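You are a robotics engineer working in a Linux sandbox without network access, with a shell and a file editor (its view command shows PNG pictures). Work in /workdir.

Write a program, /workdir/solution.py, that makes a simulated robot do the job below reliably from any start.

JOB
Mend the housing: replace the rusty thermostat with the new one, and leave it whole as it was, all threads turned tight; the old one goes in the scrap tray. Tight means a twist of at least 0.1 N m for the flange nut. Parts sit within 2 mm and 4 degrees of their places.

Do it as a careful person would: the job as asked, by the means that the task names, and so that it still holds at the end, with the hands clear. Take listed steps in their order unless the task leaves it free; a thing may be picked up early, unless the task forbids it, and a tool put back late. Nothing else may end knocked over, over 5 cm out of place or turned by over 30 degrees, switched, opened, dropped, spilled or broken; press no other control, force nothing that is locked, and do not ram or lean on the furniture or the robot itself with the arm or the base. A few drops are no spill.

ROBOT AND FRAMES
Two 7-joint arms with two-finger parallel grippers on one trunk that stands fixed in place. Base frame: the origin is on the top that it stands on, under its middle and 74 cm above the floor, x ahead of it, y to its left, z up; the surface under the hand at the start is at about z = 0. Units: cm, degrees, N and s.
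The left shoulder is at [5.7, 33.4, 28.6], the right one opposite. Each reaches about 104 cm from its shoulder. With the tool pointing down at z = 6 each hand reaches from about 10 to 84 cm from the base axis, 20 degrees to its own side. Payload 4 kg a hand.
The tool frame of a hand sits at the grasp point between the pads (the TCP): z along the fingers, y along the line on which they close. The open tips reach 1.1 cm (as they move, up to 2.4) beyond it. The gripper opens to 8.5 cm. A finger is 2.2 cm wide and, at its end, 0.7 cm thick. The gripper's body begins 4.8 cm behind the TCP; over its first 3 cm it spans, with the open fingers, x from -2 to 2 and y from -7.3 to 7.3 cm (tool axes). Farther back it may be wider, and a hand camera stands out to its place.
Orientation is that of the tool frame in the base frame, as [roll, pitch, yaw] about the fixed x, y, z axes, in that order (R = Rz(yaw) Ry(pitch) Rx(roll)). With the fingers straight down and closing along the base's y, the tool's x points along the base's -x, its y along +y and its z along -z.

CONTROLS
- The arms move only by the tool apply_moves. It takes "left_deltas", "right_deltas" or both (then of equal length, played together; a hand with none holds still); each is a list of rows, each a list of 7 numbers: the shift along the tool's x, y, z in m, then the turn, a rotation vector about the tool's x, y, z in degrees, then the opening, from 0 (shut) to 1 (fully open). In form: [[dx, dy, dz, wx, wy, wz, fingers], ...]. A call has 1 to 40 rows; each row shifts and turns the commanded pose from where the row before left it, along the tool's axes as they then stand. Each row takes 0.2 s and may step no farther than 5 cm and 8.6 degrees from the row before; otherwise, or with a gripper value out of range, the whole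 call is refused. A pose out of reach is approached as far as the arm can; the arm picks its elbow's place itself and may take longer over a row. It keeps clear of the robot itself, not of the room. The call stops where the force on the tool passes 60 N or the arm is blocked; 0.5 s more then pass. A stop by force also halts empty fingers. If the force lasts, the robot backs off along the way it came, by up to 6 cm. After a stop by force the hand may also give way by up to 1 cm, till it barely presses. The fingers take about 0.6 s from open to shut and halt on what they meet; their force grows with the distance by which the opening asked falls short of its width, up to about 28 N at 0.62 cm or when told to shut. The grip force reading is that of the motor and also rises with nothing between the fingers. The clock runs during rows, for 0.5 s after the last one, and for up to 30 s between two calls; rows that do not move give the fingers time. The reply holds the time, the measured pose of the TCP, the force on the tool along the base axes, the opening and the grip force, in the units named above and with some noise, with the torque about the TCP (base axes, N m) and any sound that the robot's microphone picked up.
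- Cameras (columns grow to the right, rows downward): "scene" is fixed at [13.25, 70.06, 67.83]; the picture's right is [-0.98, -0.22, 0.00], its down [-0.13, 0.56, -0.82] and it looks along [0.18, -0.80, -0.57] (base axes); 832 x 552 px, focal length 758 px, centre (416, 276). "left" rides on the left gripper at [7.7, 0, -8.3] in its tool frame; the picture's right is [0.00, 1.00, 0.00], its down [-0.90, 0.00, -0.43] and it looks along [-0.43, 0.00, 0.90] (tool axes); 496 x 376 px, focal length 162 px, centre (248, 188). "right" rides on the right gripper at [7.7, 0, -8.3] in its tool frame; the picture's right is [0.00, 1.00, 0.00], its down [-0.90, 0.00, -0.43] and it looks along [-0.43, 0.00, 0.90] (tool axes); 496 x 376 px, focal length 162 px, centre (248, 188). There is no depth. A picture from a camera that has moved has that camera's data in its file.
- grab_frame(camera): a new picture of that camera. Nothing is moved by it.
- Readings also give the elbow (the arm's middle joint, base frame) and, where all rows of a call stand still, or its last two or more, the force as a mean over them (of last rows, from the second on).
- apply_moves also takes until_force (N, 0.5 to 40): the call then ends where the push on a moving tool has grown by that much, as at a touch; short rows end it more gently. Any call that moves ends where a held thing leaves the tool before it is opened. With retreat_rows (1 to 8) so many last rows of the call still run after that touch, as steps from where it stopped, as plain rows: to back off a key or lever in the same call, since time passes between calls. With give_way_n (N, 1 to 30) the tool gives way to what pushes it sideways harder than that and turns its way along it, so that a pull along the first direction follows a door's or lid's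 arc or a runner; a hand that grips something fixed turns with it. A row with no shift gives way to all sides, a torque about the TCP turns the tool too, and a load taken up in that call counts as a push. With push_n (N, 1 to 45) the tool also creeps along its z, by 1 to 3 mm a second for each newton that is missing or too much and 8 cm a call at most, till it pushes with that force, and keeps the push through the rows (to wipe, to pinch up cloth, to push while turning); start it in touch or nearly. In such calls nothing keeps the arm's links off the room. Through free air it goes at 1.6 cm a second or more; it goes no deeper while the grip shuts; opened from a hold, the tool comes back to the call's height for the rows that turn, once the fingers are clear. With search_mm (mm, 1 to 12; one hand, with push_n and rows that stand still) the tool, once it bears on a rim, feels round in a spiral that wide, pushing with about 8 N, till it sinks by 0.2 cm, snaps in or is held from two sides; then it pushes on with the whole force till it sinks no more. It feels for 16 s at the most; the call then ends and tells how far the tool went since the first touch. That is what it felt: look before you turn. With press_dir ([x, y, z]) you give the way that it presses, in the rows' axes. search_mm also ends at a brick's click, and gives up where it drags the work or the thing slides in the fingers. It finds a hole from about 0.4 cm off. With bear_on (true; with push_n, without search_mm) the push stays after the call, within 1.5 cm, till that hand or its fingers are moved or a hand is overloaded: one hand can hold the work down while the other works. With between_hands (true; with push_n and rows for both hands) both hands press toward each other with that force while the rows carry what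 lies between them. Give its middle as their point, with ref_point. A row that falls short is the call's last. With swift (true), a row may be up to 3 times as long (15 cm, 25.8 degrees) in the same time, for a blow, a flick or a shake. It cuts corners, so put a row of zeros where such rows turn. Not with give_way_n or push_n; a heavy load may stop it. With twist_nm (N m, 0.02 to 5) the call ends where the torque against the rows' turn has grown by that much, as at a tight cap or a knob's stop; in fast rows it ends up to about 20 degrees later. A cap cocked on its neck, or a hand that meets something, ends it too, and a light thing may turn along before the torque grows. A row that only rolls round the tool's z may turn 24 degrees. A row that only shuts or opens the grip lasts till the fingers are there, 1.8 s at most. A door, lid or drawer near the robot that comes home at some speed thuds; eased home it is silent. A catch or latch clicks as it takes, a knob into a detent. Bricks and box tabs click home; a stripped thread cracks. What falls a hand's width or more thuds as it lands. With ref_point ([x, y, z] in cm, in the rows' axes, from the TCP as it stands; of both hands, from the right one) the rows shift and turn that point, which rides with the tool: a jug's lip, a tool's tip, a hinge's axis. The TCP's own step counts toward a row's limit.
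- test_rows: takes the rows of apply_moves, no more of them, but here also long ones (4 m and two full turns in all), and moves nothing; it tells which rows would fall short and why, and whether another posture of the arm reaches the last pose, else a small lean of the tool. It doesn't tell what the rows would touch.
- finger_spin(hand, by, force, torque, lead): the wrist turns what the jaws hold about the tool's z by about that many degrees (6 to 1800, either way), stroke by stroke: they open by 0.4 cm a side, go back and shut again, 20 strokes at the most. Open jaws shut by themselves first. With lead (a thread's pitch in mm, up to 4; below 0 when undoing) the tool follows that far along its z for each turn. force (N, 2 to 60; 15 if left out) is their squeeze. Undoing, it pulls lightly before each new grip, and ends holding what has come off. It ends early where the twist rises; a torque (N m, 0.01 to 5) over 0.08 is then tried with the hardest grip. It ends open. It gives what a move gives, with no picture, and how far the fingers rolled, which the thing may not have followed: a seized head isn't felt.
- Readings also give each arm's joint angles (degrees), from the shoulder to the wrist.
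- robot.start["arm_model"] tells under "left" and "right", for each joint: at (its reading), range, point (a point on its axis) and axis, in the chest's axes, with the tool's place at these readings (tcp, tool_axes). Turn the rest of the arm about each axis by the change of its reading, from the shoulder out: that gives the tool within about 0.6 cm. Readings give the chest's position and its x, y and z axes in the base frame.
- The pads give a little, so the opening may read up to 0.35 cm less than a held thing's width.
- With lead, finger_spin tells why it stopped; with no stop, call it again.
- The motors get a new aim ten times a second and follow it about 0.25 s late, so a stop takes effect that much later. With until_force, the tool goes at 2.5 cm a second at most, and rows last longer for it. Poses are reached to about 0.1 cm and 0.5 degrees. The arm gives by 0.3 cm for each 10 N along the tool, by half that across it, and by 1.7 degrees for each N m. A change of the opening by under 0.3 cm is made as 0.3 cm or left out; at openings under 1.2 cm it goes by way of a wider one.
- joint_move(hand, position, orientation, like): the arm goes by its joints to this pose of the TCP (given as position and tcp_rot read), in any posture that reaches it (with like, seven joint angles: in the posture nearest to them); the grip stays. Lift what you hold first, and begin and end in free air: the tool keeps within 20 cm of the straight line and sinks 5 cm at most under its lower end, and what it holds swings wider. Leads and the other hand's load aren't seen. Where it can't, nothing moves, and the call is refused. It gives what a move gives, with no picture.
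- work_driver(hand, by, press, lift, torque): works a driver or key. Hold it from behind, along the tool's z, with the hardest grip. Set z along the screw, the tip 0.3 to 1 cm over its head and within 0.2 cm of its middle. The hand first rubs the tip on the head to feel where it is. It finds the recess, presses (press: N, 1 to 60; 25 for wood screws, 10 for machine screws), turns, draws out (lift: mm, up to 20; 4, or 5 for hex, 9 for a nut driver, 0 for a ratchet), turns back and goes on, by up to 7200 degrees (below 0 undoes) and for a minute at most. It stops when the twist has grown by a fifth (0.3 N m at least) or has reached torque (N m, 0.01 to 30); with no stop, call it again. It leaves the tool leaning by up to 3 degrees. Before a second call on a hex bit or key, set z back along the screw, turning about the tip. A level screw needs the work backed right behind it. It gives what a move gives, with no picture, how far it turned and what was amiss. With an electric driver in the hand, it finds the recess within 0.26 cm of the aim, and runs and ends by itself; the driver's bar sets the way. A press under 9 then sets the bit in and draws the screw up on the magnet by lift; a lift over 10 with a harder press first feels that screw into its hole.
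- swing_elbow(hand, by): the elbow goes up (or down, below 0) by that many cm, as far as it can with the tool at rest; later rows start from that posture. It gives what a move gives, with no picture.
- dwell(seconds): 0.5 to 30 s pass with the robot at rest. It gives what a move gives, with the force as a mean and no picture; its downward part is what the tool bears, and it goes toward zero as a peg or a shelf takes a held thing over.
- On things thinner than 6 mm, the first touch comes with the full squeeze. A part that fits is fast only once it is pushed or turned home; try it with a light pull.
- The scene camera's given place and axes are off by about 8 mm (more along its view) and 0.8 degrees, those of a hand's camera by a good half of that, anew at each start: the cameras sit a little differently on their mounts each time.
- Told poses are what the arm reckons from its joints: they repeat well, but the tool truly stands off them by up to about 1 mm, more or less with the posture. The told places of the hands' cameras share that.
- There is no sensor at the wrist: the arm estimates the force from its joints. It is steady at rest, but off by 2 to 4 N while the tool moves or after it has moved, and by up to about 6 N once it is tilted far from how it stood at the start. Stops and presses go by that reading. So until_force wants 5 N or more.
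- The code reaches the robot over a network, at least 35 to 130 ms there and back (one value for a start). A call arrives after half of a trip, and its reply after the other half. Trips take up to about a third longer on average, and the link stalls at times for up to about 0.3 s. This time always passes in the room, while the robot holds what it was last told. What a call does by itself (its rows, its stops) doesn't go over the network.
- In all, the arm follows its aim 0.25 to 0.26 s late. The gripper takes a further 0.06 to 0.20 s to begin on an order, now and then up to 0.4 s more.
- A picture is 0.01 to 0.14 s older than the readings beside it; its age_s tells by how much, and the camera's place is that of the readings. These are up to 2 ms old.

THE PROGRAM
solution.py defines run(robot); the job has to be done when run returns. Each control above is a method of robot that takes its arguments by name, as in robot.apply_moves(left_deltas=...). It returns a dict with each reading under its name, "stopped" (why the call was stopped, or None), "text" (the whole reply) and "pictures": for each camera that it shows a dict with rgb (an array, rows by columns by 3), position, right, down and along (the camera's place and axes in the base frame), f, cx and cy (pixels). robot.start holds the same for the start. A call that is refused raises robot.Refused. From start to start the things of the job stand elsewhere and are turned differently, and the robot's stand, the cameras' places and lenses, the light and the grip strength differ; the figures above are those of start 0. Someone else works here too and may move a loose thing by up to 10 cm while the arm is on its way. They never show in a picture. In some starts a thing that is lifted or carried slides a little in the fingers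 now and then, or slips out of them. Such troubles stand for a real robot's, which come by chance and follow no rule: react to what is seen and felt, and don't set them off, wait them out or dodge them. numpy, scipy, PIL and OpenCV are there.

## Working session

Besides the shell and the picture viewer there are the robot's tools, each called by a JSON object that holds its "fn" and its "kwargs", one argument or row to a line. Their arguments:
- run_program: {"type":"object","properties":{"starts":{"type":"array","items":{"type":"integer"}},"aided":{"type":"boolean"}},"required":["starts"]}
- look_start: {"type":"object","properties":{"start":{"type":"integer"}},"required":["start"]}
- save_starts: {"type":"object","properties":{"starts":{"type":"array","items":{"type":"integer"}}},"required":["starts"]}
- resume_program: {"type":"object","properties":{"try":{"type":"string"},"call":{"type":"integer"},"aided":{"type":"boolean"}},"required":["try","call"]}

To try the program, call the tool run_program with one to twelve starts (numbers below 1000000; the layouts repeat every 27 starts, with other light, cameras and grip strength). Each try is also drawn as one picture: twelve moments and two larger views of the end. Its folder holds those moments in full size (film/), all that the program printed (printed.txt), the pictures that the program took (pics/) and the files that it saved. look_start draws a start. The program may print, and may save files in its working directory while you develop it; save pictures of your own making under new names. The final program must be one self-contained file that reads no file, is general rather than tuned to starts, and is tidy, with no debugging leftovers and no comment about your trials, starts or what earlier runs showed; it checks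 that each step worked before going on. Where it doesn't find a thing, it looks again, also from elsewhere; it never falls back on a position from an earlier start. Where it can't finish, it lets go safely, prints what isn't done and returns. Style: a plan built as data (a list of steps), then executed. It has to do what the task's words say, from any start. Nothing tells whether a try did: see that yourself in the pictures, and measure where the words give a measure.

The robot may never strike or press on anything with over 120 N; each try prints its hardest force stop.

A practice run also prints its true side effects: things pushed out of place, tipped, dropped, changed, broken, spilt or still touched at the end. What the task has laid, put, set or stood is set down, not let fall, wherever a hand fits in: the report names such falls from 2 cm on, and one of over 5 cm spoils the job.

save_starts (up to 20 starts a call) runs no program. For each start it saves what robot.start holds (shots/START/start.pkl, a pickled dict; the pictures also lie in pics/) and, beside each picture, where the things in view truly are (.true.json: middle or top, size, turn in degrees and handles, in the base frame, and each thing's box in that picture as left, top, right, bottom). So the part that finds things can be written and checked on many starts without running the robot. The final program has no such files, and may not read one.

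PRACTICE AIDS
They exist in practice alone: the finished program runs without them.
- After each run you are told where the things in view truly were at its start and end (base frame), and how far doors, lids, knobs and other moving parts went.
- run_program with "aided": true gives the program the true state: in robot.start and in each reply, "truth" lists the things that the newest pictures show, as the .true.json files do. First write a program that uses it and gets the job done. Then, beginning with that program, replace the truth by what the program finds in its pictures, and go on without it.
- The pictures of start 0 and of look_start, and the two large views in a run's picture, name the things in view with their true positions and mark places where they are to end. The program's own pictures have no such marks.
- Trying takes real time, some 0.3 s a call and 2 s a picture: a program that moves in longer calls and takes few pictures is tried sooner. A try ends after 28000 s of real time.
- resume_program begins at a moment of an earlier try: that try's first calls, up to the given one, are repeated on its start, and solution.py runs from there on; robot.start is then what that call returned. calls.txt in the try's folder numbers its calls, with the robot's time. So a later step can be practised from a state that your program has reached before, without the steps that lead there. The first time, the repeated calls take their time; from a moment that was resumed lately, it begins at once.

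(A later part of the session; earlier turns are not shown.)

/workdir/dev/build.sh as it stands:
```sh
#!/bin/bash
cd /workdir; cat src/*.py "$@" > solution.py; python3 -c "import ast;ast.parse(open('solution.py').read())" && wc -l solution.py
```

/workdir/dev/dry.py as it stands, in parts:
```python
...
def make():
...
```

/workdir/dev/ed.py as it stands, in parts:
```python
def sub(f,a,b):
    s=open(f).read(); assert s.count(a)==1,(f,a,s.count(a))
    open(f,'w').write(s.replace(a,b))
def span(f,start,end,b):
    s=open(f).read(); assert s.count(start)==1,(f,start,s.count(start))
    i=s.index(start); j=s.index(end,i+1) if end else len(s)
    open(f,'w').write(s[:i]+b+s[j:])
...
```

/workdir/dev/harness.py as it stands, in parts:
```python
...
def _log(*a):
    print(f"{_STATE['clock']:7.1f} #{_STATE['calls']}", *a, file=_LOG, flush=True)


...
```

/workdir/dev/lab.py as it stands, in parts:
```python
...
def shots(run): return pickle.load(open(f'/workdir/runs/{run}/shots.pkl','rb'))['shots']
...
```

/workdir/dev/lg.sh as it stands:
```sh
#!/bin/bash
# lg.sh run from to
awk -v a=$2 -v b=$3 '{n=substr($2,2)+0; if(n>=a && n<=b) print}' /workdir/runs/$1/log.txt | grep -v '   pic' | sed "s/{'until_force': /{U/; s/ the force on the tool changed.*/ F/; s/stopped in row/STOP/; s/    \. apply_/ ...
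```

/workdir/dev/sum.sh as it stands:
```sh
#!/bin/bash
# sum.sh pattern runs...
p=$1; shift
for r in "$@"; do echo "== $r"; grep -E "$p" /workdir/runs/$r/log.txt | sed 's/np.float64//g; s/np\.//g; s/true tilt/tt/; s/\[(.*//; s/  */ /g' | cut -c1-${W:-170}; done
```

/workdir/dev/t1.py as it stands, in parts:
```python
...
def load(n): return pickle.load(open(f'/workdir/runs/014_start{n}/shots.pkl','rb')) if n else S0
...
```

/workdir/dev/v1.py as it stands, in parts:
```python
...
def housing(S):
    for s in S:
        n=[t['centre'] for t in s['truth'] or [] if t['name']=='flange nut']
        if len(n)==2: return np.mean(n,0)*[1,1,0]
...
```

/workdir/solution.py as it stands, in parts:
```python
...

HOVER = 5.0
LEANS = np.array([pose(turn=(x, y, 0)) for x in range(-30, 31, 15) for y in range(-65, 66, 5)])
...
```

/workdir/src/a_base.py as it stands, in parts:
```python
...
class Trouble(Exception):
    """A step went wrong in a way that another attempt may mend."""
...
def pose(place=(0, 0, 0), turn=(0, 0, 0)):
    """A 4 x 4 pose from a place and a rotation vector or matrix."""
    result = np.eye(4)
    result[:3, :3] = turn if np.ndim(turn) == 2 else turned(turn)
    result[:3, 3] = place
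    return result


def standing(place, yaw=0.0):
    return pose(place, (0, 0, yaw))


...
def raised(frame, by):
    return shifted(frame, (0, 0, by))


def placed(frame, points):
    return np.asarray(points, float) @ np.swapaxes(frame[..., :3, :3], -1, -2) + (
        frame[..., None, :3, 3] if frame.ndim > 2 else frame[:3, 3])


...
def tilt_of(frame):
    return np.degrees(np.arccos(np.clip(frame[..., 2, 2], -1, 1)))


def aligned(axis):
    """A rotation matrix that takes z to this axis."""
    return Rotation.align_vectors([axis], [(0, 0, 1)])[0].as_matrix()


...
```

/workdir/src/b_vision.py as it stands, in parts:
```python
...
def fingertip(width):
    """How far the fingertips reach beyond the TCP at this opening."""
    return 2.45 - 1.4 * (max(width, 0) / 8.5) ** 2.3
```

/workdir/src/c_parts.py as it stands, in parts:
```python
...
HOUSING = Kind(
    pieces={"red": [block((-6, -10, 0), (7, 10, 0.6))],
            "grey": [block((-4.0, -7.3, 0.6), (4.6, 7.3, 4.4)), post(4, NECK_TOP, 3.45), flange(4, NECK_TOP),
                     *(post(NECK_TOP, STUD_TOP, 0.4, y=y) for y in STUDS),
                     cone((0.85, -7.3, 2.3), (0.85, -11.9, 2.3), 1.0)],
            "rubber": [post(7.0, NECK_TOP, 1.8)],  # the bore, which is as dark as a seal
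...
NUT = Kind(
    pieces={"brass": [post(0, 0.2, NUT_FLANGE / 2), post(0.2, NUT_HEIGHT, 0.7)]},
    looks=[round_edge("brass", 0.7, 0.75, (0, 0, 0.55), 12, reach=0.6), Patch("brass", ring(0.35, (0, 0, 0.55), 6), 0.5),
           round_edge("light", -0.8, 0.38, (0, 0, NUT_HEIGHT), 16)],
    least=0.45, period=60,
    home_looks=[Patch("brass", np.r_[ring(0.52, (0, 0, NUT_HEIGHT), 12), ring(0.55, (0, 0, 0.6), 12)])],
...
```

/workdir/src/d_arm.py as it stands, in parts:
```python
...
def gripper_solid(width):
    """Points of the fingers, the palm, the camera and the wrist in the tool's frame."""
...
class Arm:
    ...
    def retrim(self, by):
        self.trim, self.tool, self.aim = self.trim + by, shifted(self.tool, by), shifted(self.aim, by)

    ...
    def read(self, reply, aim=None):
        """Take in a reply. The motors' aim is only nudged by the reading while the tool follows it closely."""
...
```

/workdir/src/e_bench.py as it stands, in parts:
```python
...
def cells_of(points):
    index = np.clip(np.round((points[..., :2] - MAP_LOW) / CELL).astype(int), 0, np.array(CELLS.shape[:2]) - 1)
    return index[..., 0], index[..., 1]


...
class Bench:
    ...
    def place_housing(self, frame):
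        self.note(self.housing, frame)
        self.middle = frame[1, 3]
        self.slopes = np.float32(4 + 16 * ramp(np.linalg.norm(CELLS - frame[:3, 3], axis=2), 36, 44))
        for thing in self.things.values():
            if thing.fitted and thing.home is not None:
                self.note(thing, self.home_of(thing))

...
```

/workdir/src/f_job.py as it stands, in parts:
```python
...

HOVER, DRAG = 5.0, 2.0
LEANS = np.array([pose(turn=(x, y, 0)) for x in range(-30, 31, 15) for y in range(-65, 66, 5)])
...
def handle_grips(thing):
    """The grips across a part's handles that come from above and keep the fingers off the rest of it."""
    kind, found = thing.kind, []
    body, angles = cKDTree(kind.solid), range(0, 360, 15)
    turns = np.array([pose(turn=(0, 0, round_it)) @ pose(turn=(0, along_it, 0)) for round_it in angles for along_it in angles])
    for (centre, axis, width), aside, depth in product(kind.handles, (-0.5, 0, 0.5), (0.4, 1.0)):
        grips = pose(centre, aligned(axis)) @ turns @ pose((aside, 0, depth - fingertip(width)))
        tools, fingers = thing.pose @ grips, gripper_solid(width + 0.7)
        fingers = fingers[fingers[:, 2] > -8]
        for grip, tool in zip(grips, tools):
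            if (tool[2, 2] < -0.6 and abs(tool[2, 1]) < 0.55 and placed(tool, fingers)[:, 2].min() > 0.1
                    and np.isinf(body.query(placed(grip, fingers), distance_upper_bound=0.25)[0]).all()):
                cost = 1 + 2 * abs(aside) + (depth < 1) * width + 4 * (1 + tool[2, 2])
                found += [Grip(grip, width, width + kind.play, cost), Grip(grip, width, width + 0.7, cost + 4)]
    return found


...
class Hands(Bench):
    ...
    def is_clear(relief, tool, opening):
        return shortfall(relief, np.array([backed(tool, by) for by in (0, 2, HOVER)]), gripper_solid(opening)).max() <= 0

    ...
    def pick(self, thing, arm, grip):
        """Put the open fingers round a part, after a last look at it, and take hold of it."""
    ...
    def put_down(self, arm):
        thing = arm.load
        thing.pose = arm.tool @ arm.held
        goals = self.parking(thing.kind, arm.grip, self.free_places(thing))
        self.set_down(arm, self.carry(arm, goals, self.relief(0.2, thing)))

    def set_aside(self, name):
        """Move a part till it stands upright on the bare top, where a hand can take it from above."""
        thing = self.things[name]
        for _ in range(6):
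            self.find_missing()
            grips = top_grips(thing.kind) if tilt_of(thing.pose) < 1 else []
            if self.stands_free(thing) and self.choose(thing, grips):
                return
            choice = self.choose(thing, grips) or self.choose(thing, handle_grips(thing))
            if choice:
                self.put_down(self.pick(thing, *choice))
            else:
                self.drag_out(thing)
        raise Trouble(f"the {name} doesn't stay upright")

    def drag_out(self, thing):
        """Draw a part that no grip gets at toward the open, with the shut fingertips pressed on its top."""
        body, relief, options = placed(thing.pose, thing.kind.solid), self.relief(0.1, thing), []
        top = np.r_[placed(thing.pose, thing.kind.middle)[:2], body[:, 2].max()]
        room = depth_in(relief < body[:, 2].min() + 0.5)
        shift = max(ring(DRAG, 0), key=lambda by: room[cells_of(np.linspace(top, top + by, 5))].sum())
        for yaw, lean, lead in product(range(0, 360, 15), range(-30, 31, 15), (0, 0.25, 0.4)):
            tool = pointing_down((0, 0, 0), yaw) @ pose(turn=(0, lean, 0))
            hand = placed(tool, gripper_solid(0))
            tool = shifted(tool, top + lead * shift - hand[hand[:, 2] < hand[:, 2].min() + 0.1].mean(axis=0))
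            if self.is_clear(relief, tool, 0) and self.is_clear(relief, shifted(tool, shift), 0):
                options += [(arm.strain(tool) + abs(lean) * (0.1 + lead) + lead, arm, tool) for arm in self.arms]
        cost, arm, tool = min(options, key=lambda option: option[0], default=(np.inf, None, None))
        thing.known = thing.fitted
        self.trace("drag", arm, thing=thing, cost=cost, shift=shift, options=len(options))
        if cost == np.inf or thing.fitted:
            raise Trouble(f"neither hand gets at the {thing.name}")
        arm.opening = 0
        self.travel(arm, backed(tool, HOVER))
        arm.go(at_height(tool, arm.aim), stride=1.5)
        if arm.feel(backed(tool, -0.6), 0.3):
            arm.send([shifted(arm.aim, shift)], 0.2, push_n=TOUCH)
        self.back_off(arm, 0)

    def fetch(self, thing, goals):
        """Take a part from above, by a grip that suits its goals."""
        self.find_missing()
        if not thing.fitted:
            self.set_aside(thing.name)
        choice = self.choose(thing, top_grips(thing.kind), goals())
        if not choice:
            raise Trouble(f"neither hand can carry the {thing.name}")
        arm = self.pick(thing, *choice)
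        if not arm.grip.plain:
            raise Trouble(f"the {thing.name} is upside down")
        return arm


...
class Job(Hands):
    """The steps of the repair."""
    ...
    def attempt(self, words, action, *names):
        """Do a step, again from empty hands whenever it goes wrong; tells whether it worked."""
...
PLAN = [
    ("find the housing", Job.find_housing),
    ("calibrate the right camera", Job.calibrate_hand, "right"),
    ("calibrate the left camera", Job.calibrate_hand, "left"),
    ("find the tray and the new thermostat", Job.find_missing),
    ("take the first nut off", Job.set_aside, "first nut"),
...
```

```bash
cd /workdir && cat > dev/x6.py <<'EOF'

# practice: go on from the state of an earlier try
_CASES = [("028_start43", 69, "first nut"), ("028_start44", 63, "first nut"), ("028_start45", 104, "first nut"), ("028_start42", 120, "outlet")]
def _restore(job):
    def gap(case):
        shot = _pickle.load(open(f"/workdir/runs/{case[0]}/shots.pkl", "rb"))["shots"][case[1]]
        arm = job.arms[shot["side"] == "left"]
        return np.linalg.norm(arm.tool[:3, 3] + shot["trim"] - shot["tool"][:3, 3])
    run_name, pic, name = min(_CASES, key=gap)
    data = _pickle.load(open(f"/workdir/runs/{run_name}/shots.pkl", "rb"))
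    shot = data["shots"][pic]
    _log("RESTORE", run_name, gap((run_name, pic)))
    for arm in job.arms:
        last = [s for s in data["shots"] if s["side"] == arm.side][-1]
        arm.mount = data["mounts"][arm.side]
        if arm.side == "left":
            arm.retrim(last["trim"] if len([s for s in data["shots"] if s["side"] == "left"]) > 9 else np.zeros(3))
        arm.opening = arm.width
    for n, (p, known, fitted) in shot["things"].items():
        t = job.things[n]; t.pose, t.known, t.fitted = p, known, fitted
    job.bare = data["bare"]
    job.place_housing(job.housing.pose)
    job.things[name].known = False
    _STATE["name"] = name
def _recover(job):
    ok = job.attempt("recover", Job.set_aside, _STATE["name"])
    _log("RESULT", _STATE["name"], ok)
ATTEMPTS = 4
PLAN[:] = [("restore", _restore), ("x", _recover)]
EOF
dev/build.sh dev/harness.py dev/x6.py; grep -n '   pic' runs/028_start44/log.txt | awk '{n=substr($3,2)+0; if (n>175 && n<186) print}'; grep -n '   pic' runs/028_start45/log.txt | awk '{n=substr($3,2)+0; if (n>370 && n<390) print}'
```

```text
1747 solution.py
218:  491.4 #177    pic 61
221:  495.6 #180    pic 62
223:  497.4 #182    pic 63
468:  794.9 #373    pic 103
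471:  797.9 #376    pic 104
481:  813.1 #382    pic 105
```

{"fn": "resume_program", "kwargs": {
  "try": "028_start43",
  "call": 208,
  "aided": true
}}

```text
start 43: the program ran to its end; ended at 889 s after 218 calls; force stops 0; side effects: none; picture: runs/029_start43/film.png
truly, at the start (base frame, cm): new thermostat middle [39.9, 27.7, 2.3], turned -159.0 degrees; water outlet middle [34.8, 16.0, 11.5], turned -90.0 degrees; flange nut middle [36.0, 20.8, 10.5], turned -90.0 degrees; flange nut middle [36.0, 11.2, 10.5], turned -90.0 degrees; scrap tray top [39.4, -6.7, 0.4], turned -90.0 degrees; scrap tray middle [39.4, -6.7, 1.5], turned -90.0 degrees; leaflet middle [60.4, 27.3, 13.3], turned -83.0 degrees
truly, at the end (base frame, cm): new thermostat middle [39.9, 27.7, 2.3], turned -159.0 degrees; water outlet middle [34.8, 16.0, 11.5], turned -90.0 degrees; flange nut middle [33.2, 19.8, 5.0], turned -62.0 degrees; flange nut middle [36.0, 11.2, 10.5], turned -90.0 degrees; scrap tray top [39.4, -6.7, 0.4], turned -90.0 degrees; scrap tray middle [39.4, -6.7, 1.5], turned -90.0 degrees; rust loosener can middle [75.2, -26.0, 11.0], turned -95.0 degrees; thread seal bottle middle [74.0, -38.5, 8.7], turned -81.0 degrees
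To recover: neither hand gets at the first nut.
To recover: neither hand gets at the first nut.
To recover: neither hand gets at the first nut.
To recover: neither hand gets at the first nut.
end 888.8 s, 218 calls, 66 pictures, cpu 31
```

```bash
cd /workdir; W=220 dev/sum.sh 'RESTORE|RESULT|TROUBLE|DRAG|EXAMINED|CHOSE|CLOSED|MOVED' 029_start43 | cut -c1-200 | head -60
```

```text
== 029_start43
 0.0 #0 RESTORE 028_start43 0.00999999999999801
 538.9 #15 EXAMINED first nut est [32.78 20.01 5.14] 17 tilt 98 ERR [ 0.09 0.13 -0.14] 12.0 tt 97 score 0.46 {'views': 4}
 538.9 #15 CHOSE first nut est [32.78 20.01 5.14] 17 tilt 98 ERR [ 0.09 0.13 -0.14] 12.0 tt 97 {'starts': 0, 'cost': inf, 'grip': None}
 538.9 #15 CHOSE first nut est [32.78 20.01 5.14] 17 tilt 98 ERR [ 0.09 0.13 -0.14] 12.0 tt 97 {'starts': 0, 'cost': inf, 'grip': None}
 538.9 #15 DRAG first nut est [32.78 20.01 5.14] 17 tilt 98 ERR [ 0.09 0.13 -0.14] 12.0 tt 97 {'cost': inf, 'shift': array([-1.85, 0.77, 0. ]), 'options': 0}
 538.9 #15 TROUBLE neither hand gets at the first nut 
 562.8 #30 EXAMINED first nut est [32.96 19.84 4.93] -140 tilt 89 ERR [ 0.19 0.08 -0.27] -25.4 tt 97 score 0.42 {'views': 4}
 562.8 #30 CHOSE first nut est [32.96 19.84 4.93] -140 tilt 89 ERR [ 0.19 0.08 -0.27] -25.4 tt 97 {'starts': 0, 'cost': inf, 'grip': None}
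 562.8 #30 CHOSE first nut est [32.96 19.84 4.93] -140 tilt 89 ERR [ 0.19 0.08 -0.27] -25.4 tt 97 {'starts': 0, 'cost': inf, 'grip': None}
 562.8 #30 DRAG first nut est [32.96 19.84 4.93] -140 tilt 89 ERR [ 0.19 0.08 -0.27] -25.4 tt 97 {'cost': inf, 'shift': array([-1.85, 0.77, 0. ]), 'options': 0}
 562.8 #30 TROUBLE neither hand gets at the first nut 
 586.3 #45 EXAMINED first nut est [32.86 19.86 5.06] -147 tilt 95 ERR [ 0.12 0.05 -0.18] 28.5 tt 97 score 0.40 {'views': 4}
 586.3 #45 CHOSE first nut est [32.86 19.86 5.06] -147 tilt 95 ERR [ 0.12 0.05 -0.18] 28.5 tt 97 {'starts': 0, 'cost': inf, 'grip': None}
 586.3 #45 CHOSE first nut est [32.86 19.86 5.06] -147 tilt 95 ERR [ 0.12 0.05 -0.18] 28.5 tt 97 {'starts': 0, 'cost': inf, 'grip': None}
 586.3 #45 DRAG r first nut est [32.86 19.86 5.06] -147 tilt 95 ERR [ 0.12 0.05 -0.18] 28.5 tt 97 inhand [ 3.03 -9.45 9.34] w 8.51 {'cost': (0.4750812358341275), 'shift': array([-1.85, 0.77, 0. ]), 'o
 599.5 #50 MOVED flange nut 
 622.1 #67 EXAMINED first nut est [32.93 20.35 4.44] 135 tilt 0 ERR [0.03 0.05 0.04] -11.7 tt 0 score 0.51 {'views': 4}
 622.1 #67 CHOSE first nut est [32.97 20.44 4.44] 147 tilt 0 ERR [0.07 0.14 0.04] 0.3 tt 0 {'starts': 0, 'cost': inf, 'grip': None}
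 622.1 #67 CHOSE first nut est [32.97 20.44 4.44] 147 tilt 0 ERR [0.07 0.14 0.04] 0.3 tt 0 {'starts': 0, 'cost': inf, 'grip': None}
 622.1 #67 DRAG r first nut est [32.97 20.44 4.44] 147 tilt 0 ERR [0.07 0.14 0.04] 0.3 tt 0 inhand [ 3.08 -9.48 10.18] w 8.51 {'cost': (17.869936579782237), 'shift': array([-1.85, 0.77, 0. ]), 'option
 661.3 #89 EXAMINED first nut est [32.99 20.29 4.37] 156 tilt 0 ERR [ 0.09 0.09 -0.03] 6.8 tt 0 score 0.52 {'views': 4}
 661.3 #89 CHOSE first nut est [32.97 20.3 4.37] 146 tilt 0 ERR [ 0.07 0.1 -0.03] -3.2 tt 0 {'starts': 0, 'cost': inf, 'grip': None}
 661.3 #89 CHOSE first nut est [32.97 20.3 4.37] 146 tilt 0 ERR [ 0.07 0.1 -0.03] -3.2 tt 0 {'starts': 0, 'cost': inf, 'grip': None}
 661.3 #89 DRAG r first nut est [32.97 20.3 4.37] 146 tilt 0 ERR [ 0.07 0.1 -0.03] -3.2 tt 0 inhand [ 2.88 -9.5 10.12] w 8.51 {'cost': (17.83643218437086), 'shift': array([-1.85, 0.77, 0. ]), 'options
 700.7 #111 EXAMINED first nut est [33.05 20.2 4.53] -169 tilt 0 ERR [0.05 0. 0.13] -17.7 tt 0 score 0.49 {'views': 4}
 700.7 #111 CHOSE first nut est [33.09 20.3 4.53] -149 tilt 0 ERR [0.09 0.1 0.13] 2.3 tt 0 {'starts': 0, 'cost': inf, 'grip': None}
 700.7 #111 CHOSE first nut est [33.09 20.3 4.53] -149 tilt 0 ERR [0.09 0.1 0.13] 2.3 tt 0 {'starts': 0, 'cost': inf, 'grip': None}
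 700.7 #111 DRAG r first nut est [33.09 20.3 4.53] -149 tilt 0 ERR [0.09 0.1 0.13] 2.3 tt 0 inhand [ 2.9 -9.35 10.18] w 8.51 {'cost': (17.78369721188227), 'shift': array([-1.85, 0.77, 0. ]), 'options'
 736.9 #132 EXAMINED first nut est [33.12 20.16 4.49] 73 tilt 0 ERR [0.02 0.06 0.09] -16.3 tt 0 score 0.42 {'views': 4}
 736.9 #132 CHOSE first nut est [33.12 20.22 4.49] 91 tilt 0 ERR [0.02 0.12 0.09] 1.7 tt 0 {'starts': 0, 'cost': inf, 'grip': None}
 736.9 #132 CHOSE first nut est [33.12 20.22 4.49] 91 tilt 0 ERR [0.02 0.12 0.09] 1.7 tt 0 {'starts': 0, 'cost': inf, 'grip': None}
 736.9 #132 DRAG r first nut est [33.12 20.22 4.49] 91 tilt 0 ERR [0.02 0.12 0.09] 1.7 tt 0 inhand [ 2.85 -9.68 9.88] w 8.51 {'cost': (17.751469229073905), 'shift': array([-1.85, 0.77, 0. ]), 'options
 777.0 #155 EXAMINED first nut est [33.08 20. 4.41] -102 tilt 0 ERR [0.08 0. 0.01] -10.5 tt 0 score 0.44 {'views': 4}
 777.0 #155 CHOSE first nut est [33.09 20.1 4.41] -88 tilt 0 ERR [0.09 0.1 0.01] 3.5 tt 0 {'starts': 0, 'cost': inf, 'grip': None}
 777.0 #155 CHOSE first nut est [33.09 20.1 4.41] -88 tilt 0 ERR [0.09 0.1 0.01] 3.5 tt 0 {'starts': 0, 'cost': inf, 'grip': None}
 777.0 #155 DRAG first nut est [33.09 20.1 4.41] -88 tilt 0 ERR [0.09 0.1 0.01] 3.5 tt 0 {'cost': inf, 'shift': array([-1.41, 1.41, 0. ]), 'options': 0}
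 777.0 #155 TROUBLE neither hand gets at the first nut 
 800.5 #170 EXAMINED first nut est [33.11 20.07 4.51] 153 tilt 0 ERR [0.11 0.07 0.11] 4.8 tt 0 score 0.48 {'views': 4}
 800.5 #170 CHOSE first nut est [33.1 20.14 4.51] 143 tilt 0 ERR [0.1 0.14 0.11] -5.2 tt 0 {'starts': 0, 'cost': inf, 'grip': None}
 800.5 #170 CHOSE first nut est [33.1 20.14 4.51] 143 tilt 0 ERR [0.1 0.14 0.11] -5.2 tt 0 {'starts': 0, 'cost': inf, 'grip': None}
 800.5 #170 DRAG r first nut est [33.1 20.14 4.51] 143 tilt 0 ERR [0.1 0.14 0.11] -5.2 tt 0 inhand [ 3.03 -9.64 10.16] w 8.51 {'cost': (17.7444352726546), 'shift': array([-1.85, 0.77, 0. ]), 'options'
 839.7 #192 EXAMINED first nut est [33.19 20.05 4.38] 17 tilt 0 ERR [ 0.09 0.05 -0.02] -11.0 tt 0 score 0.43 {'views': 4}
 839.7 #192 CHOSE first nut est [33.15 20.04 4.38] 29 tilt 0 ERR [ 0.05 0.04 -0.02] 1.0 tt 0 {'starts': 0, 'cost': inf, 'grip': None}
 839.7 #192 CHOSE first nut est [33.15 20.04 4.38] 29 tilt 0 ERR [ 0.05 0.04 -0.02] 1.0 tt 0 {'starts': 0, 'cost': inf, 'grip': None}
 839.7 #192 DRAG r first nut est [33.15 20.04 4.38] 29 tilt 0 ERR [ 0.05 0.04 -0.02] 1.0 tt 0 inhand [ 3.05 -9.54 10.13] w 8.51 {'cost': (17.695518100887114), 'shift': array([-1.85, 0.77, 0. ]), 'opti
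 880.1 #215 EXAMINED first nut est [33.27 19.84 4.37] -58 tilt 0 ERR [ 0.07 0.04 -0.03] -25.7 tt 0 score 0.43 {'views': 4}
 880.1 #215 CHOSE first nut est [33.21 19.85 4.37] -32 tilt 0 ERR [ 0.01 0.05 -0.03] 0.3 tt 0 {'starts': 0, 'cost': inf, 'grip': None}
 880.1 #215 CHOSE first nut est [33.21 19.85 4.37] -32 tilt 0 ERR [ 0.01 0.05 -0.03] 0.3 tt 0 {'starts': 0, 'cost': inf, 'grip': None}
 880.1 #215 DRAG first nut est [33.21 19.85 4.37] -32 tilt 0 ERR [ 0.01 0.05 -0.03] 0.3 tt 0 {'cost': inf, 'shift': array([-1.85, 0.77, 0. ]), 'options': 0}
 880.1 #215 TROUBLE neither hand gets at the first nut 
 880.1 #215 RESULT first nut False
```

View /workdir/runs/029_start43/film.png

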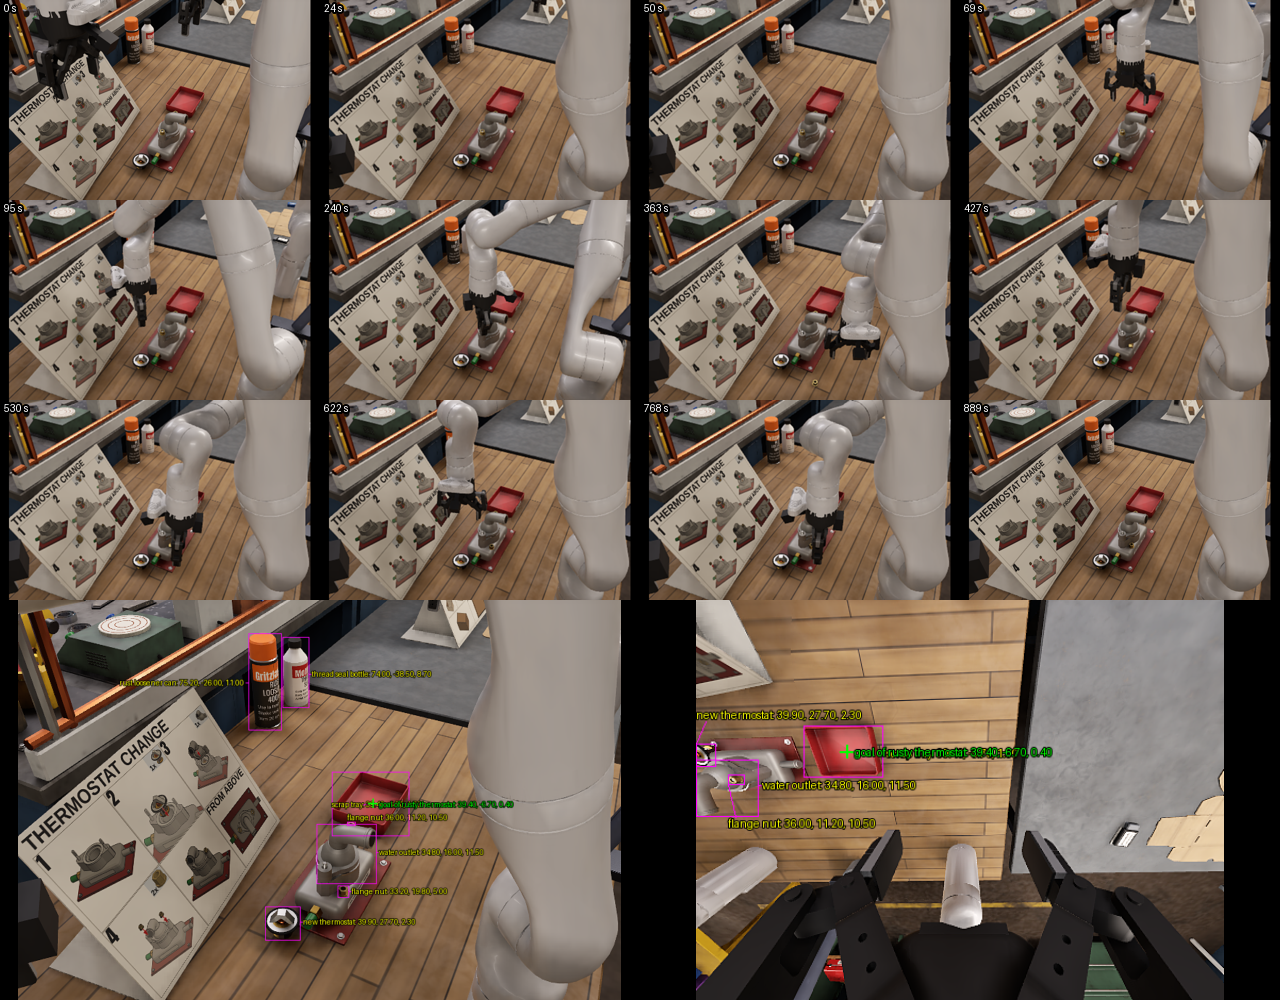

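```bash
cd /workdir && dev/lg.sh 029_start43 45 52 200; dev/lg.sh 029_start43 67 75 200;  dev/lg.sh 029_start43 89 96 200; cat dev/lab.py; cat dev/ed.py
```

```text
 586.3 #45 EXAMINED first nut est [32.86 19.86 5.06] -147 tilt 95 ERR [ 0.12 0.05 -0.18] 28.5 true tilt 97 score 0.40 {'views': 4}
 586.3 #45 CHOSE first nut est [32.86 19.86 5.06] -147 tilt 95 ERR [ 0.12 0.05 -0.18] 28.5 true tilt 97 {'starts': 0, 'cost': inf, 'grip': None}
 586.3 #45 CHOSE first nut est [32.86 19.86 5.06] -147 tilt 95 ERR [ 0.12 0.05 -0.18] 28.5 true tilt 97 {'starts': 0, 'cost': inf, 'grip': None}
 586.3 #45 DRAG r first nut est [32.86 19.86 5.06] -147 tilt 95 ERR [ 0.12 0.05 -0.18] 28.5 true tilt 97 inhand [ 3.03 -9.45 9.34] w 8.51 {'cost': np.float64(0.4750812358341275), 'shift': array([-1.85
 589.6 #46 r 2 {} [43.24 20.04 17.28] [-180. 0. 108.] w 0.0 F [-1. 1.5 -1.1] Tz -0.02 j [-20 46] 
 590.8 #47 r 3 {} [32.58 20.36 14.83] [180. 0. 90.] w 0.0 F [ 0.1 -0.5 2. ] Tz -0.02 j [-16 18] 
 591.5 #48 r 1 {} [32.59 20.37 14.76] [180. 0. 90.] w 0.0 F [-0.1 -0.9 0.6] Tz -0.03 j [-16 18] 
 597.0 #49 r 24 {U6.0} [32.53 20.46 8.43] [180. 0. 90.] w 0.0 F [ 0.2 -0.4 1.7] Tz 0.11 j [-16 17] STOP 24 (right hand): F
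 599.5 #50 r 10 {'push_n': 6.0} [30.72 21.2 7.27] [180. 0. 90.] w 0.0 F [-0.1 -1.2 2.5] Tz 0.18 j [-15 15] 
 599.5 #50 MOVED flange nut 
 600.5 #51 r 2 {} [30.73 21.2 7.28] [180. 0. 90.] w 0.0 F [-0.1 -1.1 2.5] Tz 0.18 j [-15 15] 
 601.6 #52 r 3 {} [30.75 21.2 12.27] [180. 0. 90.] w 0.0 F [-0.6 -1.9 -3.2] Tz 0.02 j [-16 16] 
 622.1 #67 EXAMINED first nut est [32.93 20.35 4.44] 135 tilt 0 ERR [0.03 0.05 0.04] -11.7 true tilt 0 score 0.51 {'views': 4}
 622.1 #67 CHOSE first nut est [32.97 20.44 4.44] 147 tilt 0 ERR [0.07 0.14 0.04] 0.3 true tilt 0 {'starts': 0, 'cost': inf, 'grip': None}
 622.1 #67 CHOSE first nut est [32.97 20.44 4.44] 147 tilt 0 ERR [0.07 0.14 0.04] 0.3 true tilt 0 {'starts': 0, 'cost': inf, 'grip': None}
 622.1 #67 DRAG r first nut est [32.97 20.44 4.44] 147 tilt 0 ERR [0.07 0.14 0.04] 0.3 true tilt 0 inhand [ 3.08 -9.48 10.18] w 8.51 {'cost': np.float64(17.869936579782237), 'shift': array([-1.85, 0.7
 626.3 #68 r 2 {} [42.92 20.36 16.83] [-180. -0. 108.] w 0.0 F [ 0.7 -0.1 1. ] Tz 0.01 j [-20 46] 
 628.6 #69 r 8 {} [30.3 22.72 12.87] [180. 30. 135.] w 0.0 F [-2. 0.7 0.7] Tz 0.06 j [-12 50] 
 629.3 #70 r 1 {} [30.16 22.75 12.86] [180. 30. 135.] w 0.0 F [-1. 0.7 1. ] Tz 0.02 j [-12 50] 
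 634.1 #71 r 20 {U6.0} [32.16 20.84 8.11] [180. 30. 135.] w 0.0 F [-1.4 -1.4 1.2] Tz 0.21 j [-12 47] STOP 20 (right hand): F
 636.6 #72 r 10 {'push_n': 6.0} [30.54 21.28 7.21] [-180. 30. 135.] w 0.0 F [-0.3 -0.4 2.5] Tz 0.22 j [-12 46] 
 637.6 #73 r 2 {} [30.58 21.29 7.26] [-180. 30. 135.] w 0.0 F [-0.3 -0.4 2.5] Tz 0.22 j [-12 46] 
 638.8 #74 r 3 {} [28.79 23.02 11.62] [-180. 30. 135.] w 0.0 F [ 0.2 -0.6 0. ] Tz 0.12 j [-12 48] 
 639.8 #75 r 2 {} [28.82 23.09 12.22] [-180. 30. 135.] w 8.49 F [ 0.1 -0.7 0.6] Tz 0.1 j [-12 49] 
 661.3 #89 EXAMINED first nut est [32.99 20.29 4.37] 156 tilt 0 ERR [ 0.09 0.09 -0.03] 6.8 true tilt 0 score 0.52 {'views': 4}
 661.3 #89 CHOSE first nut est [32.97 20.3 4.37] 146 tilt 0 ERR [ 0.07 0.1 -0.03] -3.2 true tilt 0 {'starts': 0, 'cost': inf, 'grip': None}
 661.3 #89 CHOSE first nut est [32.97 20.3 4.37] 146 tilt 0 ERR [ 0.07 0.1 -0.03] -3.2 true tilt 0 {'starts': 0, 'cost': inf, 'grip': None}
 661.3 #89 DRAG r first nut est [32.97 20.3 4.37] 146 tilt 0 ERR [ 0.07 0.1 -0.03] -3.2 true tilt 0 inhand [ 2.88 -9.5 10.12] w 8.51 {'cost': np.float64(17.83643218437086), 'shift': array([-1.85, 0.77
 665.5 #90 r 2 {} [42.85 20.45 16.78] [180. 0. 108.] w 0.0 F [-1.7 -1.9 0.7] Tz 0.07 j [-20 45] 
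 667.9 #91 r 8 {} [30.32 22.49 12.73] [180. 30. 135.] w 0.0 F [-0.3 0. 1.5] Tz 0.1 j [-12 50] 
 668.6 #92 r 1 {} [30.23 22.66 12.71] [180. 30. 135.] w 0.0 F [ 0.1 -0.5 0.3] Tz 0.08 j [-12 50] 
 673.3 #93 r 20 {U6.0} [32.13 20.74 8.08] [180. 30. 135.] w 0.0 F [-1.2 1. 4.3] Tz 0.04 j [-12 47] STOP 20 (right hand): F
 675.9 #94 r 10 {'push_n': 6.0} [30.63 21.15 7.09] [180. 30. 135.] w 0.0 F [-0.6 -0.6 3.1] Tz 0.22 j [-12 46] 
 676.8 #95 r 2 {} [30.65 21.15 7.09] [180. 30. 135.] w 0.0 F [-0.5 -0.3 2.9] Tz 0.19 j [-12 46] 
 678.0 #96 r 3 {} [28.8 22.85 11.38] [180. 30. 135.] w 0.0 F [-0.7 -2.2 0.3] Tz 0.09 j [-12 48] 
# offline helpers on the shots that the harness saves
import os,pickle,time,glob,sys
exec(''.join(open(f'/workdir/src/{f}').read() for f in sorted(os.listdir('/workdir/src')) if f.endswith('.py')))
np.set_printoptions(precision=2,suppress=True,linewidth=220)
def shots(run): return pickle.load(open(f'/workdir/runs/{run}/shots.pkl','rb'))['shots']
def rgb(s): return cv2.imdecode(s['pic']['rgb'],1)
def view(s): return View({**s['pic'],'rgb':rgb(s)},s['tool'],s['w'],s['mount'])
def tagged(S,tag=None,name=None): return [s for s in S if any((tag in(None,t[0])) and (name in(None,t[1])) for t in s.get('tags',[]))]
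def true(s,name): return [t for t in s['truth'] if t['name']==name]
def crop(s,place,half=40,scale=4,img=None,v=None):
    v=v or view(s); u=v.pixels(np.array(place,float)); im=rgb(s)[...,::-1] if img is None else img
    return cv2.resize(cv2.getRectSubPix(np.ascontiguousarray(im),(2*half,2*half),(float(u[0]),float(u[1]))),None,fx=scale,fy=scale,interpolation=cv2.INTER_CUBIC)
def tile(ims,cols,out):
    ims=list(ims)
    while len(ims)%cols: ims.append(np.zeros_like(ims[0]))
    cv2.imwrite(out,np.vstack([np.hstack(ims[i:i+cols]) for i in range(0,len(ims),cols)]))
def sub(f,a,b):
    s=open(f).read(); assert s.count(a)==1,(f,a,s.count(a))
    open(f,'w').write(s.replace(a,b))
def span(f,start,end,b):
    s=open(f).read(); assert s.count(start)==1,(f,start,s.count(start))
    i=s.index(start); j=s.index(end,i+1) if end else len(s)
    open(f,'w').write(s[:i]+b+s[j:])
A,V,P,S,R,B,J=('/workdir/src/'+n+'.py' for n in 'a_base b_vision c_parts c_sight d_arm e_bench f_job'.split())
```

```bash
cd /workdir && cat dev/dry.py | head -50; ls shots | head -30; nproc
```

```text
import pickle,time,os
src=''.join(open(f'/workdir/src/{f}').read() for f in sorted(os.listdir('/workdir/src')))
exec(src)
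np.set_printoptions(precision=2,suppress=True,linewidth=200)
class R: start=pickle.load(open('/workdir/shots/0/start.pkl','rb'))
Job.trace=lambda self,tag,arm,**k: print('   ',tag,{a:b for a,b in k.items() if a not in('thing',)})
def make():
    job=Job(R,[Thing("trunk", TRUNK, fitted=True, pose=pose(), known=True),
        Thing("housing", HOUSING, fitted=True),
        Thing("leaflet", LEAFLET, fitted=True),
        Thing("tray", TRAY),
        Thing("outlet", OUTLET, standing((0, 0, NECK_TOP)), fitted=True),
        Thing("rusty thermostat", RUSTY, standing((0, 0, SEAT_Z), 90), fitted=True),
        Thing("new thermostat", THERMOSTAT, standing((0, 0, SEAT_Z), 90)),
        Thing("first nut", NUT, standing((0, STUD_Y, NECK_TOP + BOSS_HEIGHT)), fitted=True),
        Thing("second nut", NUT, standing((0, -STUD_Y, NECK_TOP + BOSS_HEIGHT)), fitted=True)])
    job.bare[:]=1
    job.place_housing(standing((36,6,0)))
    job.note(job.things['leaflet'],standing((64,5,0)))
    job.note(job.things['tray'],standing((28,-22,0),20))
    job.note(job.things['new thermostat'],standing((25,30,0),20))
    return job
if __name__=='__main__':
  job=make()
  for n in ('first nut','outlet','rusty thermostat'):
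    t=time.time(); th=job.things[n]
    c=job.choose(th,top_grips(th.kind)); print(n,c[0].side,time.time()-t, job.free_places(th))
  for n in ('first nut','new thermostat','outlet'):
    th=job.things[n]; th.fitted=False
    for turns in th.kind.rests():
      for turn in turns[:1]+turns[len(turns)//2:len(turns)//2+1][:len(turns)>1]:
        for yaw in (0,90,200):
            f=standing((20,10,0),yaw)@pose(turn=turn)@pose(-th.kind.middle)
            f=raised(f,-placed(f,th.kind.corners)[:,2].min())
            job.note(th,f); t=time.time()
            g=handle_grips(th); t1=time.time()-t
            print(n,'tilt',round(tilt_of(f)),'yaw',yaw,len(g),'grips',round(t1,1),end='')
            job.choose(th,g); print('      ',round(time.time()-t,1))
    th.pose=None; th.known=False
0
1
10
11
12
13
14
15
16
17
18
19
2
20
21
22
23
24
25
26
3
4
5
6
7
8
9
2
```

```bash
cd /workdir && cat > dev/cov.py <<'EOF'
import sys
exec(open('/workdir/dev/dry.py').read().split("if __name__")[0])
job=make(); nut=job.things['first nut']; nut.fitted=False; nut.pose=None; nut.known=False
rng=np.random.default_rng(1)
H=job.housing.pose
# true 3D surfaces: housing only
rel=np.zeros(job.bare.shape,np.float32); pts=placed(H,HOUSING.solid); np.maximum.at(rel,cells_of(pts),pts[:,2]); rel=cv2.morphologyEx(rel,cv2.MORPH_CLOSE,np.ones((3,3)))
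rests=list(NUT.rests())
cases=[]
while len(cases)<150:
    p=placed(H,(rng.uniform(-9,10),rng.uniform(-14,14),0))
    turn=rests[0][0] if rng.random()<0.5 else rests[-1][rng.integers(len(rests[-1]))]
    f=standing(p,rng.uniform(0,360))@pose(turn=turn)@pose(-NUT.middle)
    under=rel[cells_of(placed(f,NUT.solid))]
    base=rel[cells_of(p)]
    if under.max()>base+0.02 or base>5 or (1<base<4.3): continue
    f=raised(f,base-placed(f,NUT.corners)[:,2].min()); cases.append((f,base))
def grips(thing,handles,asides,depths,keep=0.25):
    kind, found = thing.kind, []
    body, angles = cKDTree(kind.solid), range(0, 360, 15)
    turns = np.array([pose(turn=(0, 0, a)) @ pose(turn=(0, b, 0)) for a in angles for b in angles])
    for (centre, axis, width), aside, depth in product(handles, asides, depths):
        gs = pose(centre, aligned(axis)) @ turns @ pose((aside, 0, depth - fingertip(width)))
        tools, fingers = thing.pose @ gs, gripper_solid(width + 0.7)
        fingers = fingers[fingers[:, 2] > -8]
        for g, tool in zip(gs, tools):
            if (tool[2, 2] < -0.6 and abs(tool[2, 1]) < 0.55 and placed(tool, fingers)[:, 2].min() > 0.1
                    and np.isinf(body.query(placed(g, fingers), distance_upper_bound=keep)[0]).all()):
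                yield tool, width+0.7
h=NUT.handles
V={'A':(h[:2],(-.5,0,.5),(.4,1.)),'face':(h,(-.5,0,.5),(.4,1.)),'wide':(h,(-.9,-.5,0,.5,.9),(.4,1.)),
   'wide+':(list(h)+[((0,0,.55),(0,1,0),1.1)],(-.9,-.5,0,.5,.9),(.2,.4,1.))}
relief=job.relief(0.2,nut); relief0=job.relief(0.01,nut)
for f,base in cases[int(sys.argv[1])::2]:
    nut.pose=f; out=[]
    for k,v in V.items():
        ok=any(job.is_clear(relief,t,o) for t,o in grips(nut,*v)); out.append(ok)
        if ok: break
    zero=out[-1] or any(job.is_clear(relief0,t,o) for t,o in grips(nut,*v))
    print('CASE',np.round(placed(f,NUT.middle)[:2]-H[:2,3],1),round(float(base),1),round(tilt_of(f)),list(V)[len(out)-1] if out[-1] else 'zero' if zero else 'NONE',flush=True)
EOF
(timeout 560 python3 dev/cov.py 0 > /tmp/c0.txt 2>&1 &) ; timeout 560 python3 dev/cov.py 1 > /tmp/c1.txt 2>&1; sleep 5; cat /tmp/c0.txt /tmp/c1.txt | awk '{print $NF}' | sort | uniq -c; cat /tmp/c0.txt /tmp/c1.txt | grep -v ' A$'
```

```text
    105 A
     15 NONE
      3 face
     11 wide
      2 wide+
      2 zero
CASE [ 0.7 12.6] 0.0 99 wide
CASE [-8.2  0.8] 0.0 99 wide+
CASE [2.1 9.5] 0.6 0 NONE
CASE [-7.5 -0.3] 0.0 99 NONE
CASE [-5.4 -3. ] 0.6 99 NONE
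CASE [ 5.9 -7. ] 0.6 99 zero
CASE [-4.9  7.8] 0.6 99 wide
CASE [-5.2 -0.6] 0.6 99 NONE
CASE [2.9 8.5] 0.6 0 NONE
CASE [-5.1  1.7] 0.6 0 NONE
CASE [-7.4 -5.2] 0.0 99 wide
CASE [2.6 9.4] 0.6 99 NONE
CASE [3. 9.] 0.6 0 NONE
CASE [ 9.2 -3.9] 0.0 99 wide
CASE [-2.7 -5.1] 4.4 0 wide
CASE [-3.2 -4.3] 4.4 99 NONE
CASE [-5.4  8.5] 0.6 99 face
CASE [ 3.2 -3.3] 4.4 99 NONE
CASE [8.6 3.4] 0.0 99 wide
CASE [-5.6  3.6] 0.6 99 NONE
CASE [-5.1 -4.1] 0.6 0 zero
CASE [ 4.7 -3. ] 4.4 99 wide
CASE [ -1.  -13.3] 0.0 99 wide
CASE [ -2.2 -11.6] 0.0 99 wide+
CASE [2.5 3.9] 4.4 99 NONE
CASE [ 6.3 -6. ] 0.6 99 NONE
CASE [ 6.2 -4.7] 0.6 99 face
CASE [ 6.3 -1.1] 0.6 99 wide
CASE [ -1.1 -13. ] 0.0 99 wide
CASE [-5.2  4.1] 0.6 99 NONE
CASE [-5.3 -5.1] 0.6 0 wide
CASE [ 6.7 -5.9] 0.6 99 face
CASE [-5.2  1.7] 0.6 0 NONE
```

```bash
cd /workdir && cat > /tmp/e9.py <<'EOF'
exec(open('/workdir/dev/ed.py').read())
span(J,'    def drag_out(self, thing):','    def fetch(self, thing, goals):','')
sub(J,'''            if choice:
                self.put_down(self.pick(thing, *choice))
            else:
                self.drag_out(thing)
''','''            if not choice:
                thing.known = thing.fitted
                raise Trouble(f"neither hand gets at the {name}")
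            self.put_down(self.pick(thing, *choice))
''')
sub(J,'HOVER, DRAG = 5.0, 2.0','HOVER = 5.0')
sub(J,'(-0.5, 0, 0.5), (0.4, 1.0))','(0, 0.5, -0.5, 0.9, -0.9), (0.4, 1.0))')
sub(J,'cost = 1 + 2 * abs(aside) +','cost = 1 + 8 * abs(aside) ** 3 +')
EOF
python3 /tmp/e9.py && dev/build.sh dev/harness.py dev/x6.py
```

```text
1723 solution.py
```

{"fn": "resume_program", "kwargs": {
  "try": "028_start43",
  "call": 208,
  "aided": true
}}

```text
start 43: the program ran to its end; ended at 614 s after 63 calls; force stops 0; side effects: none; picture: runs/030_start43/film.png
truly, at the start (base frame, cm): new thermostat middle [39.9, 27.7, 2.3], turned -159.0 degrees; water outlet middle [34.8, 16.0, 11.5], turned -90.0 degrees; flange nut middle [36.0, 20.8, 10.5], turned -90.0 degrees; flange nut middle [36.0, 11.2, 10.5], turned -90.0 degrees; scrap tray top [39.4, -6.7, 0.4], turned -90.0 degrees; scrap tray middle [39.4, -6.7, 1.5], turned -90.0 degrees; leaflet middle [60.4, 27.3, 13.3], turned -83.0 degrees
truly, at the end (base frame, cm): new thermostat middle [39.9, 27.7, 2.3], turned -159.0 degrees; water outlet middle [34.8, 16.0, 11.5], turned -90.0 degrees; flange nut middle [33.2, 20.1, 5.2], turned -85.0 degrees; flange nut middle [36.0, 11.2, 10.5], turned -90.0 degrees; scrap tray top [39.4, -6.7, 0.4], turned -90.0 degrees; scrap tray middle [39.4, -6.7, 1.5], turned -90.0 degrees; rust loosener can middle [75.2, -26.0, 11.0], turned -95.0 degrees; thread seal bottle middle [74.0, -38.5, 8.7], turned -81.0 degrees
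To recover: neither hand gets at the first nut.
To recover: neither hand gets at the first nut.
To recover: neither hand gets at the first nut.
To recover: neither hand gets at the first nut.
end 614.3 s, 63 calls, 24 pictures, cpu 9
```

{"fn": "resume_program", "kwargs": {
  "try": "028_start44",
  "call": 182,
  "aided": true
}}

```text
start 44: the program ran to its end; ended at 606 s after 67 calls; force stops 0; side effects: none; picture: runs/031_start44/film.png
truly, at the start (base frame, cm): new thermostat middle [20.8, 2.6, 2.3], turned -99.0 degrees; water outlet middle [34.8, 6.0, 11.5], turned -90.0 degrees; flange nut middle [36.0, 10.8, 10.5], turned -90.0 degrees; flange nut middle [36.0, 1.2, 10.5], turned -90.0 degrees; scrap tray top [34.0, -14.6, 0.4], turned -117.0 degrees; leaflet middle [57.4, 16.0, 13.3], turned -91.0 degrees; scrap tray middle [34.0, -14.6, 1.5], turned -117.0 degrees
truly, at the end (base frame, cm): new thermostat middle [20.8, 2.6, 2.3], turned -99.0 degrees; water outlet middle [34.8, 6.0, 11.5], turned -90.0 degrees; flange nut middle [37.7, 14.5, 1.2], turned -46.0 degrees; flange nut middle [36.0, 1.2, 10.5], turned -90.0 degrees; scrap tray top [34.0, -14.6, 0.4], turned -117.0 degrees; rust loosener can middle [75.2, -36.0, 11.0], turned -95.0 degrees; scrap tray middle [34.0, -14.6, 1.5], turned -117.0 degrees; thread seal bottle middle [74.0, -48.5, 8.7], turned -81.0 degrees
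To recover: neither hand gets at the first nut.
To recover: neither hand gets at the first nut.
To recover: neither hand gets at the first nut.
To recover: neither hand gets at the first nut.
end 605.9 s, 67 calls, 24 pictures, cpu 12
```

{"fn": "resume_program", "kwargs": {
  "try": "028_start45",
  "call": 376,
  "aided": true
}}

```text
start 45: the program ran to its end; ended at 909 s after 67 calls; force stops 0; side effects: none; picture: runs/032_start45/film.png
truly, at the start (base frame, cm): new thermostat middle [28.4, 41.7, 2.3], turned -122.0 degrees; water outlet middle [29.8, 16.0, 11.5], turned -90.0 degrees; flange nut middle [31.0, 20.8, 10.5], turned -90.0 degrees; flange nut middle [31.0, 11.2, 10.5], turned -90.0 degrees; scrap tray top [11.4, 18.7, 0.4], turned 81.0 degrees; leaflet middle [53.9, 28.7, 13.3], turned -106.0 degrees
truly, at the end (base frame, cm): new thermostat middle [28.4, 41.7, 2.3], turned -122.0 degrees; water outlet middle [29.8, 16.0, 11.5], turned -90.0 degrees; flange nut middle [34.3, 24.3, 1.2], turned -147.0 degrees; flange nut middle [31.0, 11.2, 10.5], turned -90.0 degrees; scrap tray top [11.4, 18.7, 0.4], turned 81.0 degrees
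To recover: neither hand gets at the first nut.
To recover: neither hand gets at the first nut.
To recover: neither hand gets at the first nut.
To recover: neither hand gets at the first nut.
end 908.9 s, 67 calls, 24 pictures, cpu 12
```

{"fn": "resume_program", "kwargs": {
  "try": "028_start42",
  "call": 409,
  "aided": true
}}

```text
start 42: the program ran to its end; ended at 1098 s after 49 calls; force stops 0; side effects: none; picture: runs/033_start42/film.png
truly, at the start (base frame, cm): new thermostat middle [31.9, 33.1, 2.3], turned 15.0 degrees; water outlet middle [34.8, 16.0, 11.5], turned -90.0 degrees; flange nut middle [36.0, 20.8, 10.5], turned -90.0 degrees; flange nut middle [36.0, 11.2, 10.5], turned -90.0 degrees; scrap tray top [38.6, -9.6, 0.4], turned -62.0 degrees; scrap tray middle [38.6, -9.6, 1.5], turned -62.0 degrees; leaflet middle [63.6, 5.3, 13.3], turned -91.0 degrees
truly, at the end (base frame, cm): new thermostat middle [31.9, 33.1, 2.3], turned 15.0 degrees; water outlet middle [19.7, 11.9, 4.0], turned 42.0 degrees; flange nut middle [48.9, 21.1, 0.6], turned -30.0 degrees; flange nut middle [46.9, 0.9, 0.6], turned 0.0 degrees; rusty thermostat middle [36.1, 16.0, 7.0], turned -91.0 degrees; scrap tray top [38.6, -9.6, 0.4], turned -62.0 degrees; scrap tray middle [38.6, -9.6, 1.5], turned -62.0 degrees; rust loosener can middle [75.2, -26.0, 11.0], turned -95.0 degrees
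To recover: the right hand has no free way.
end 1098.5 s, 49 calls, 15 pictures, cpu 14
```

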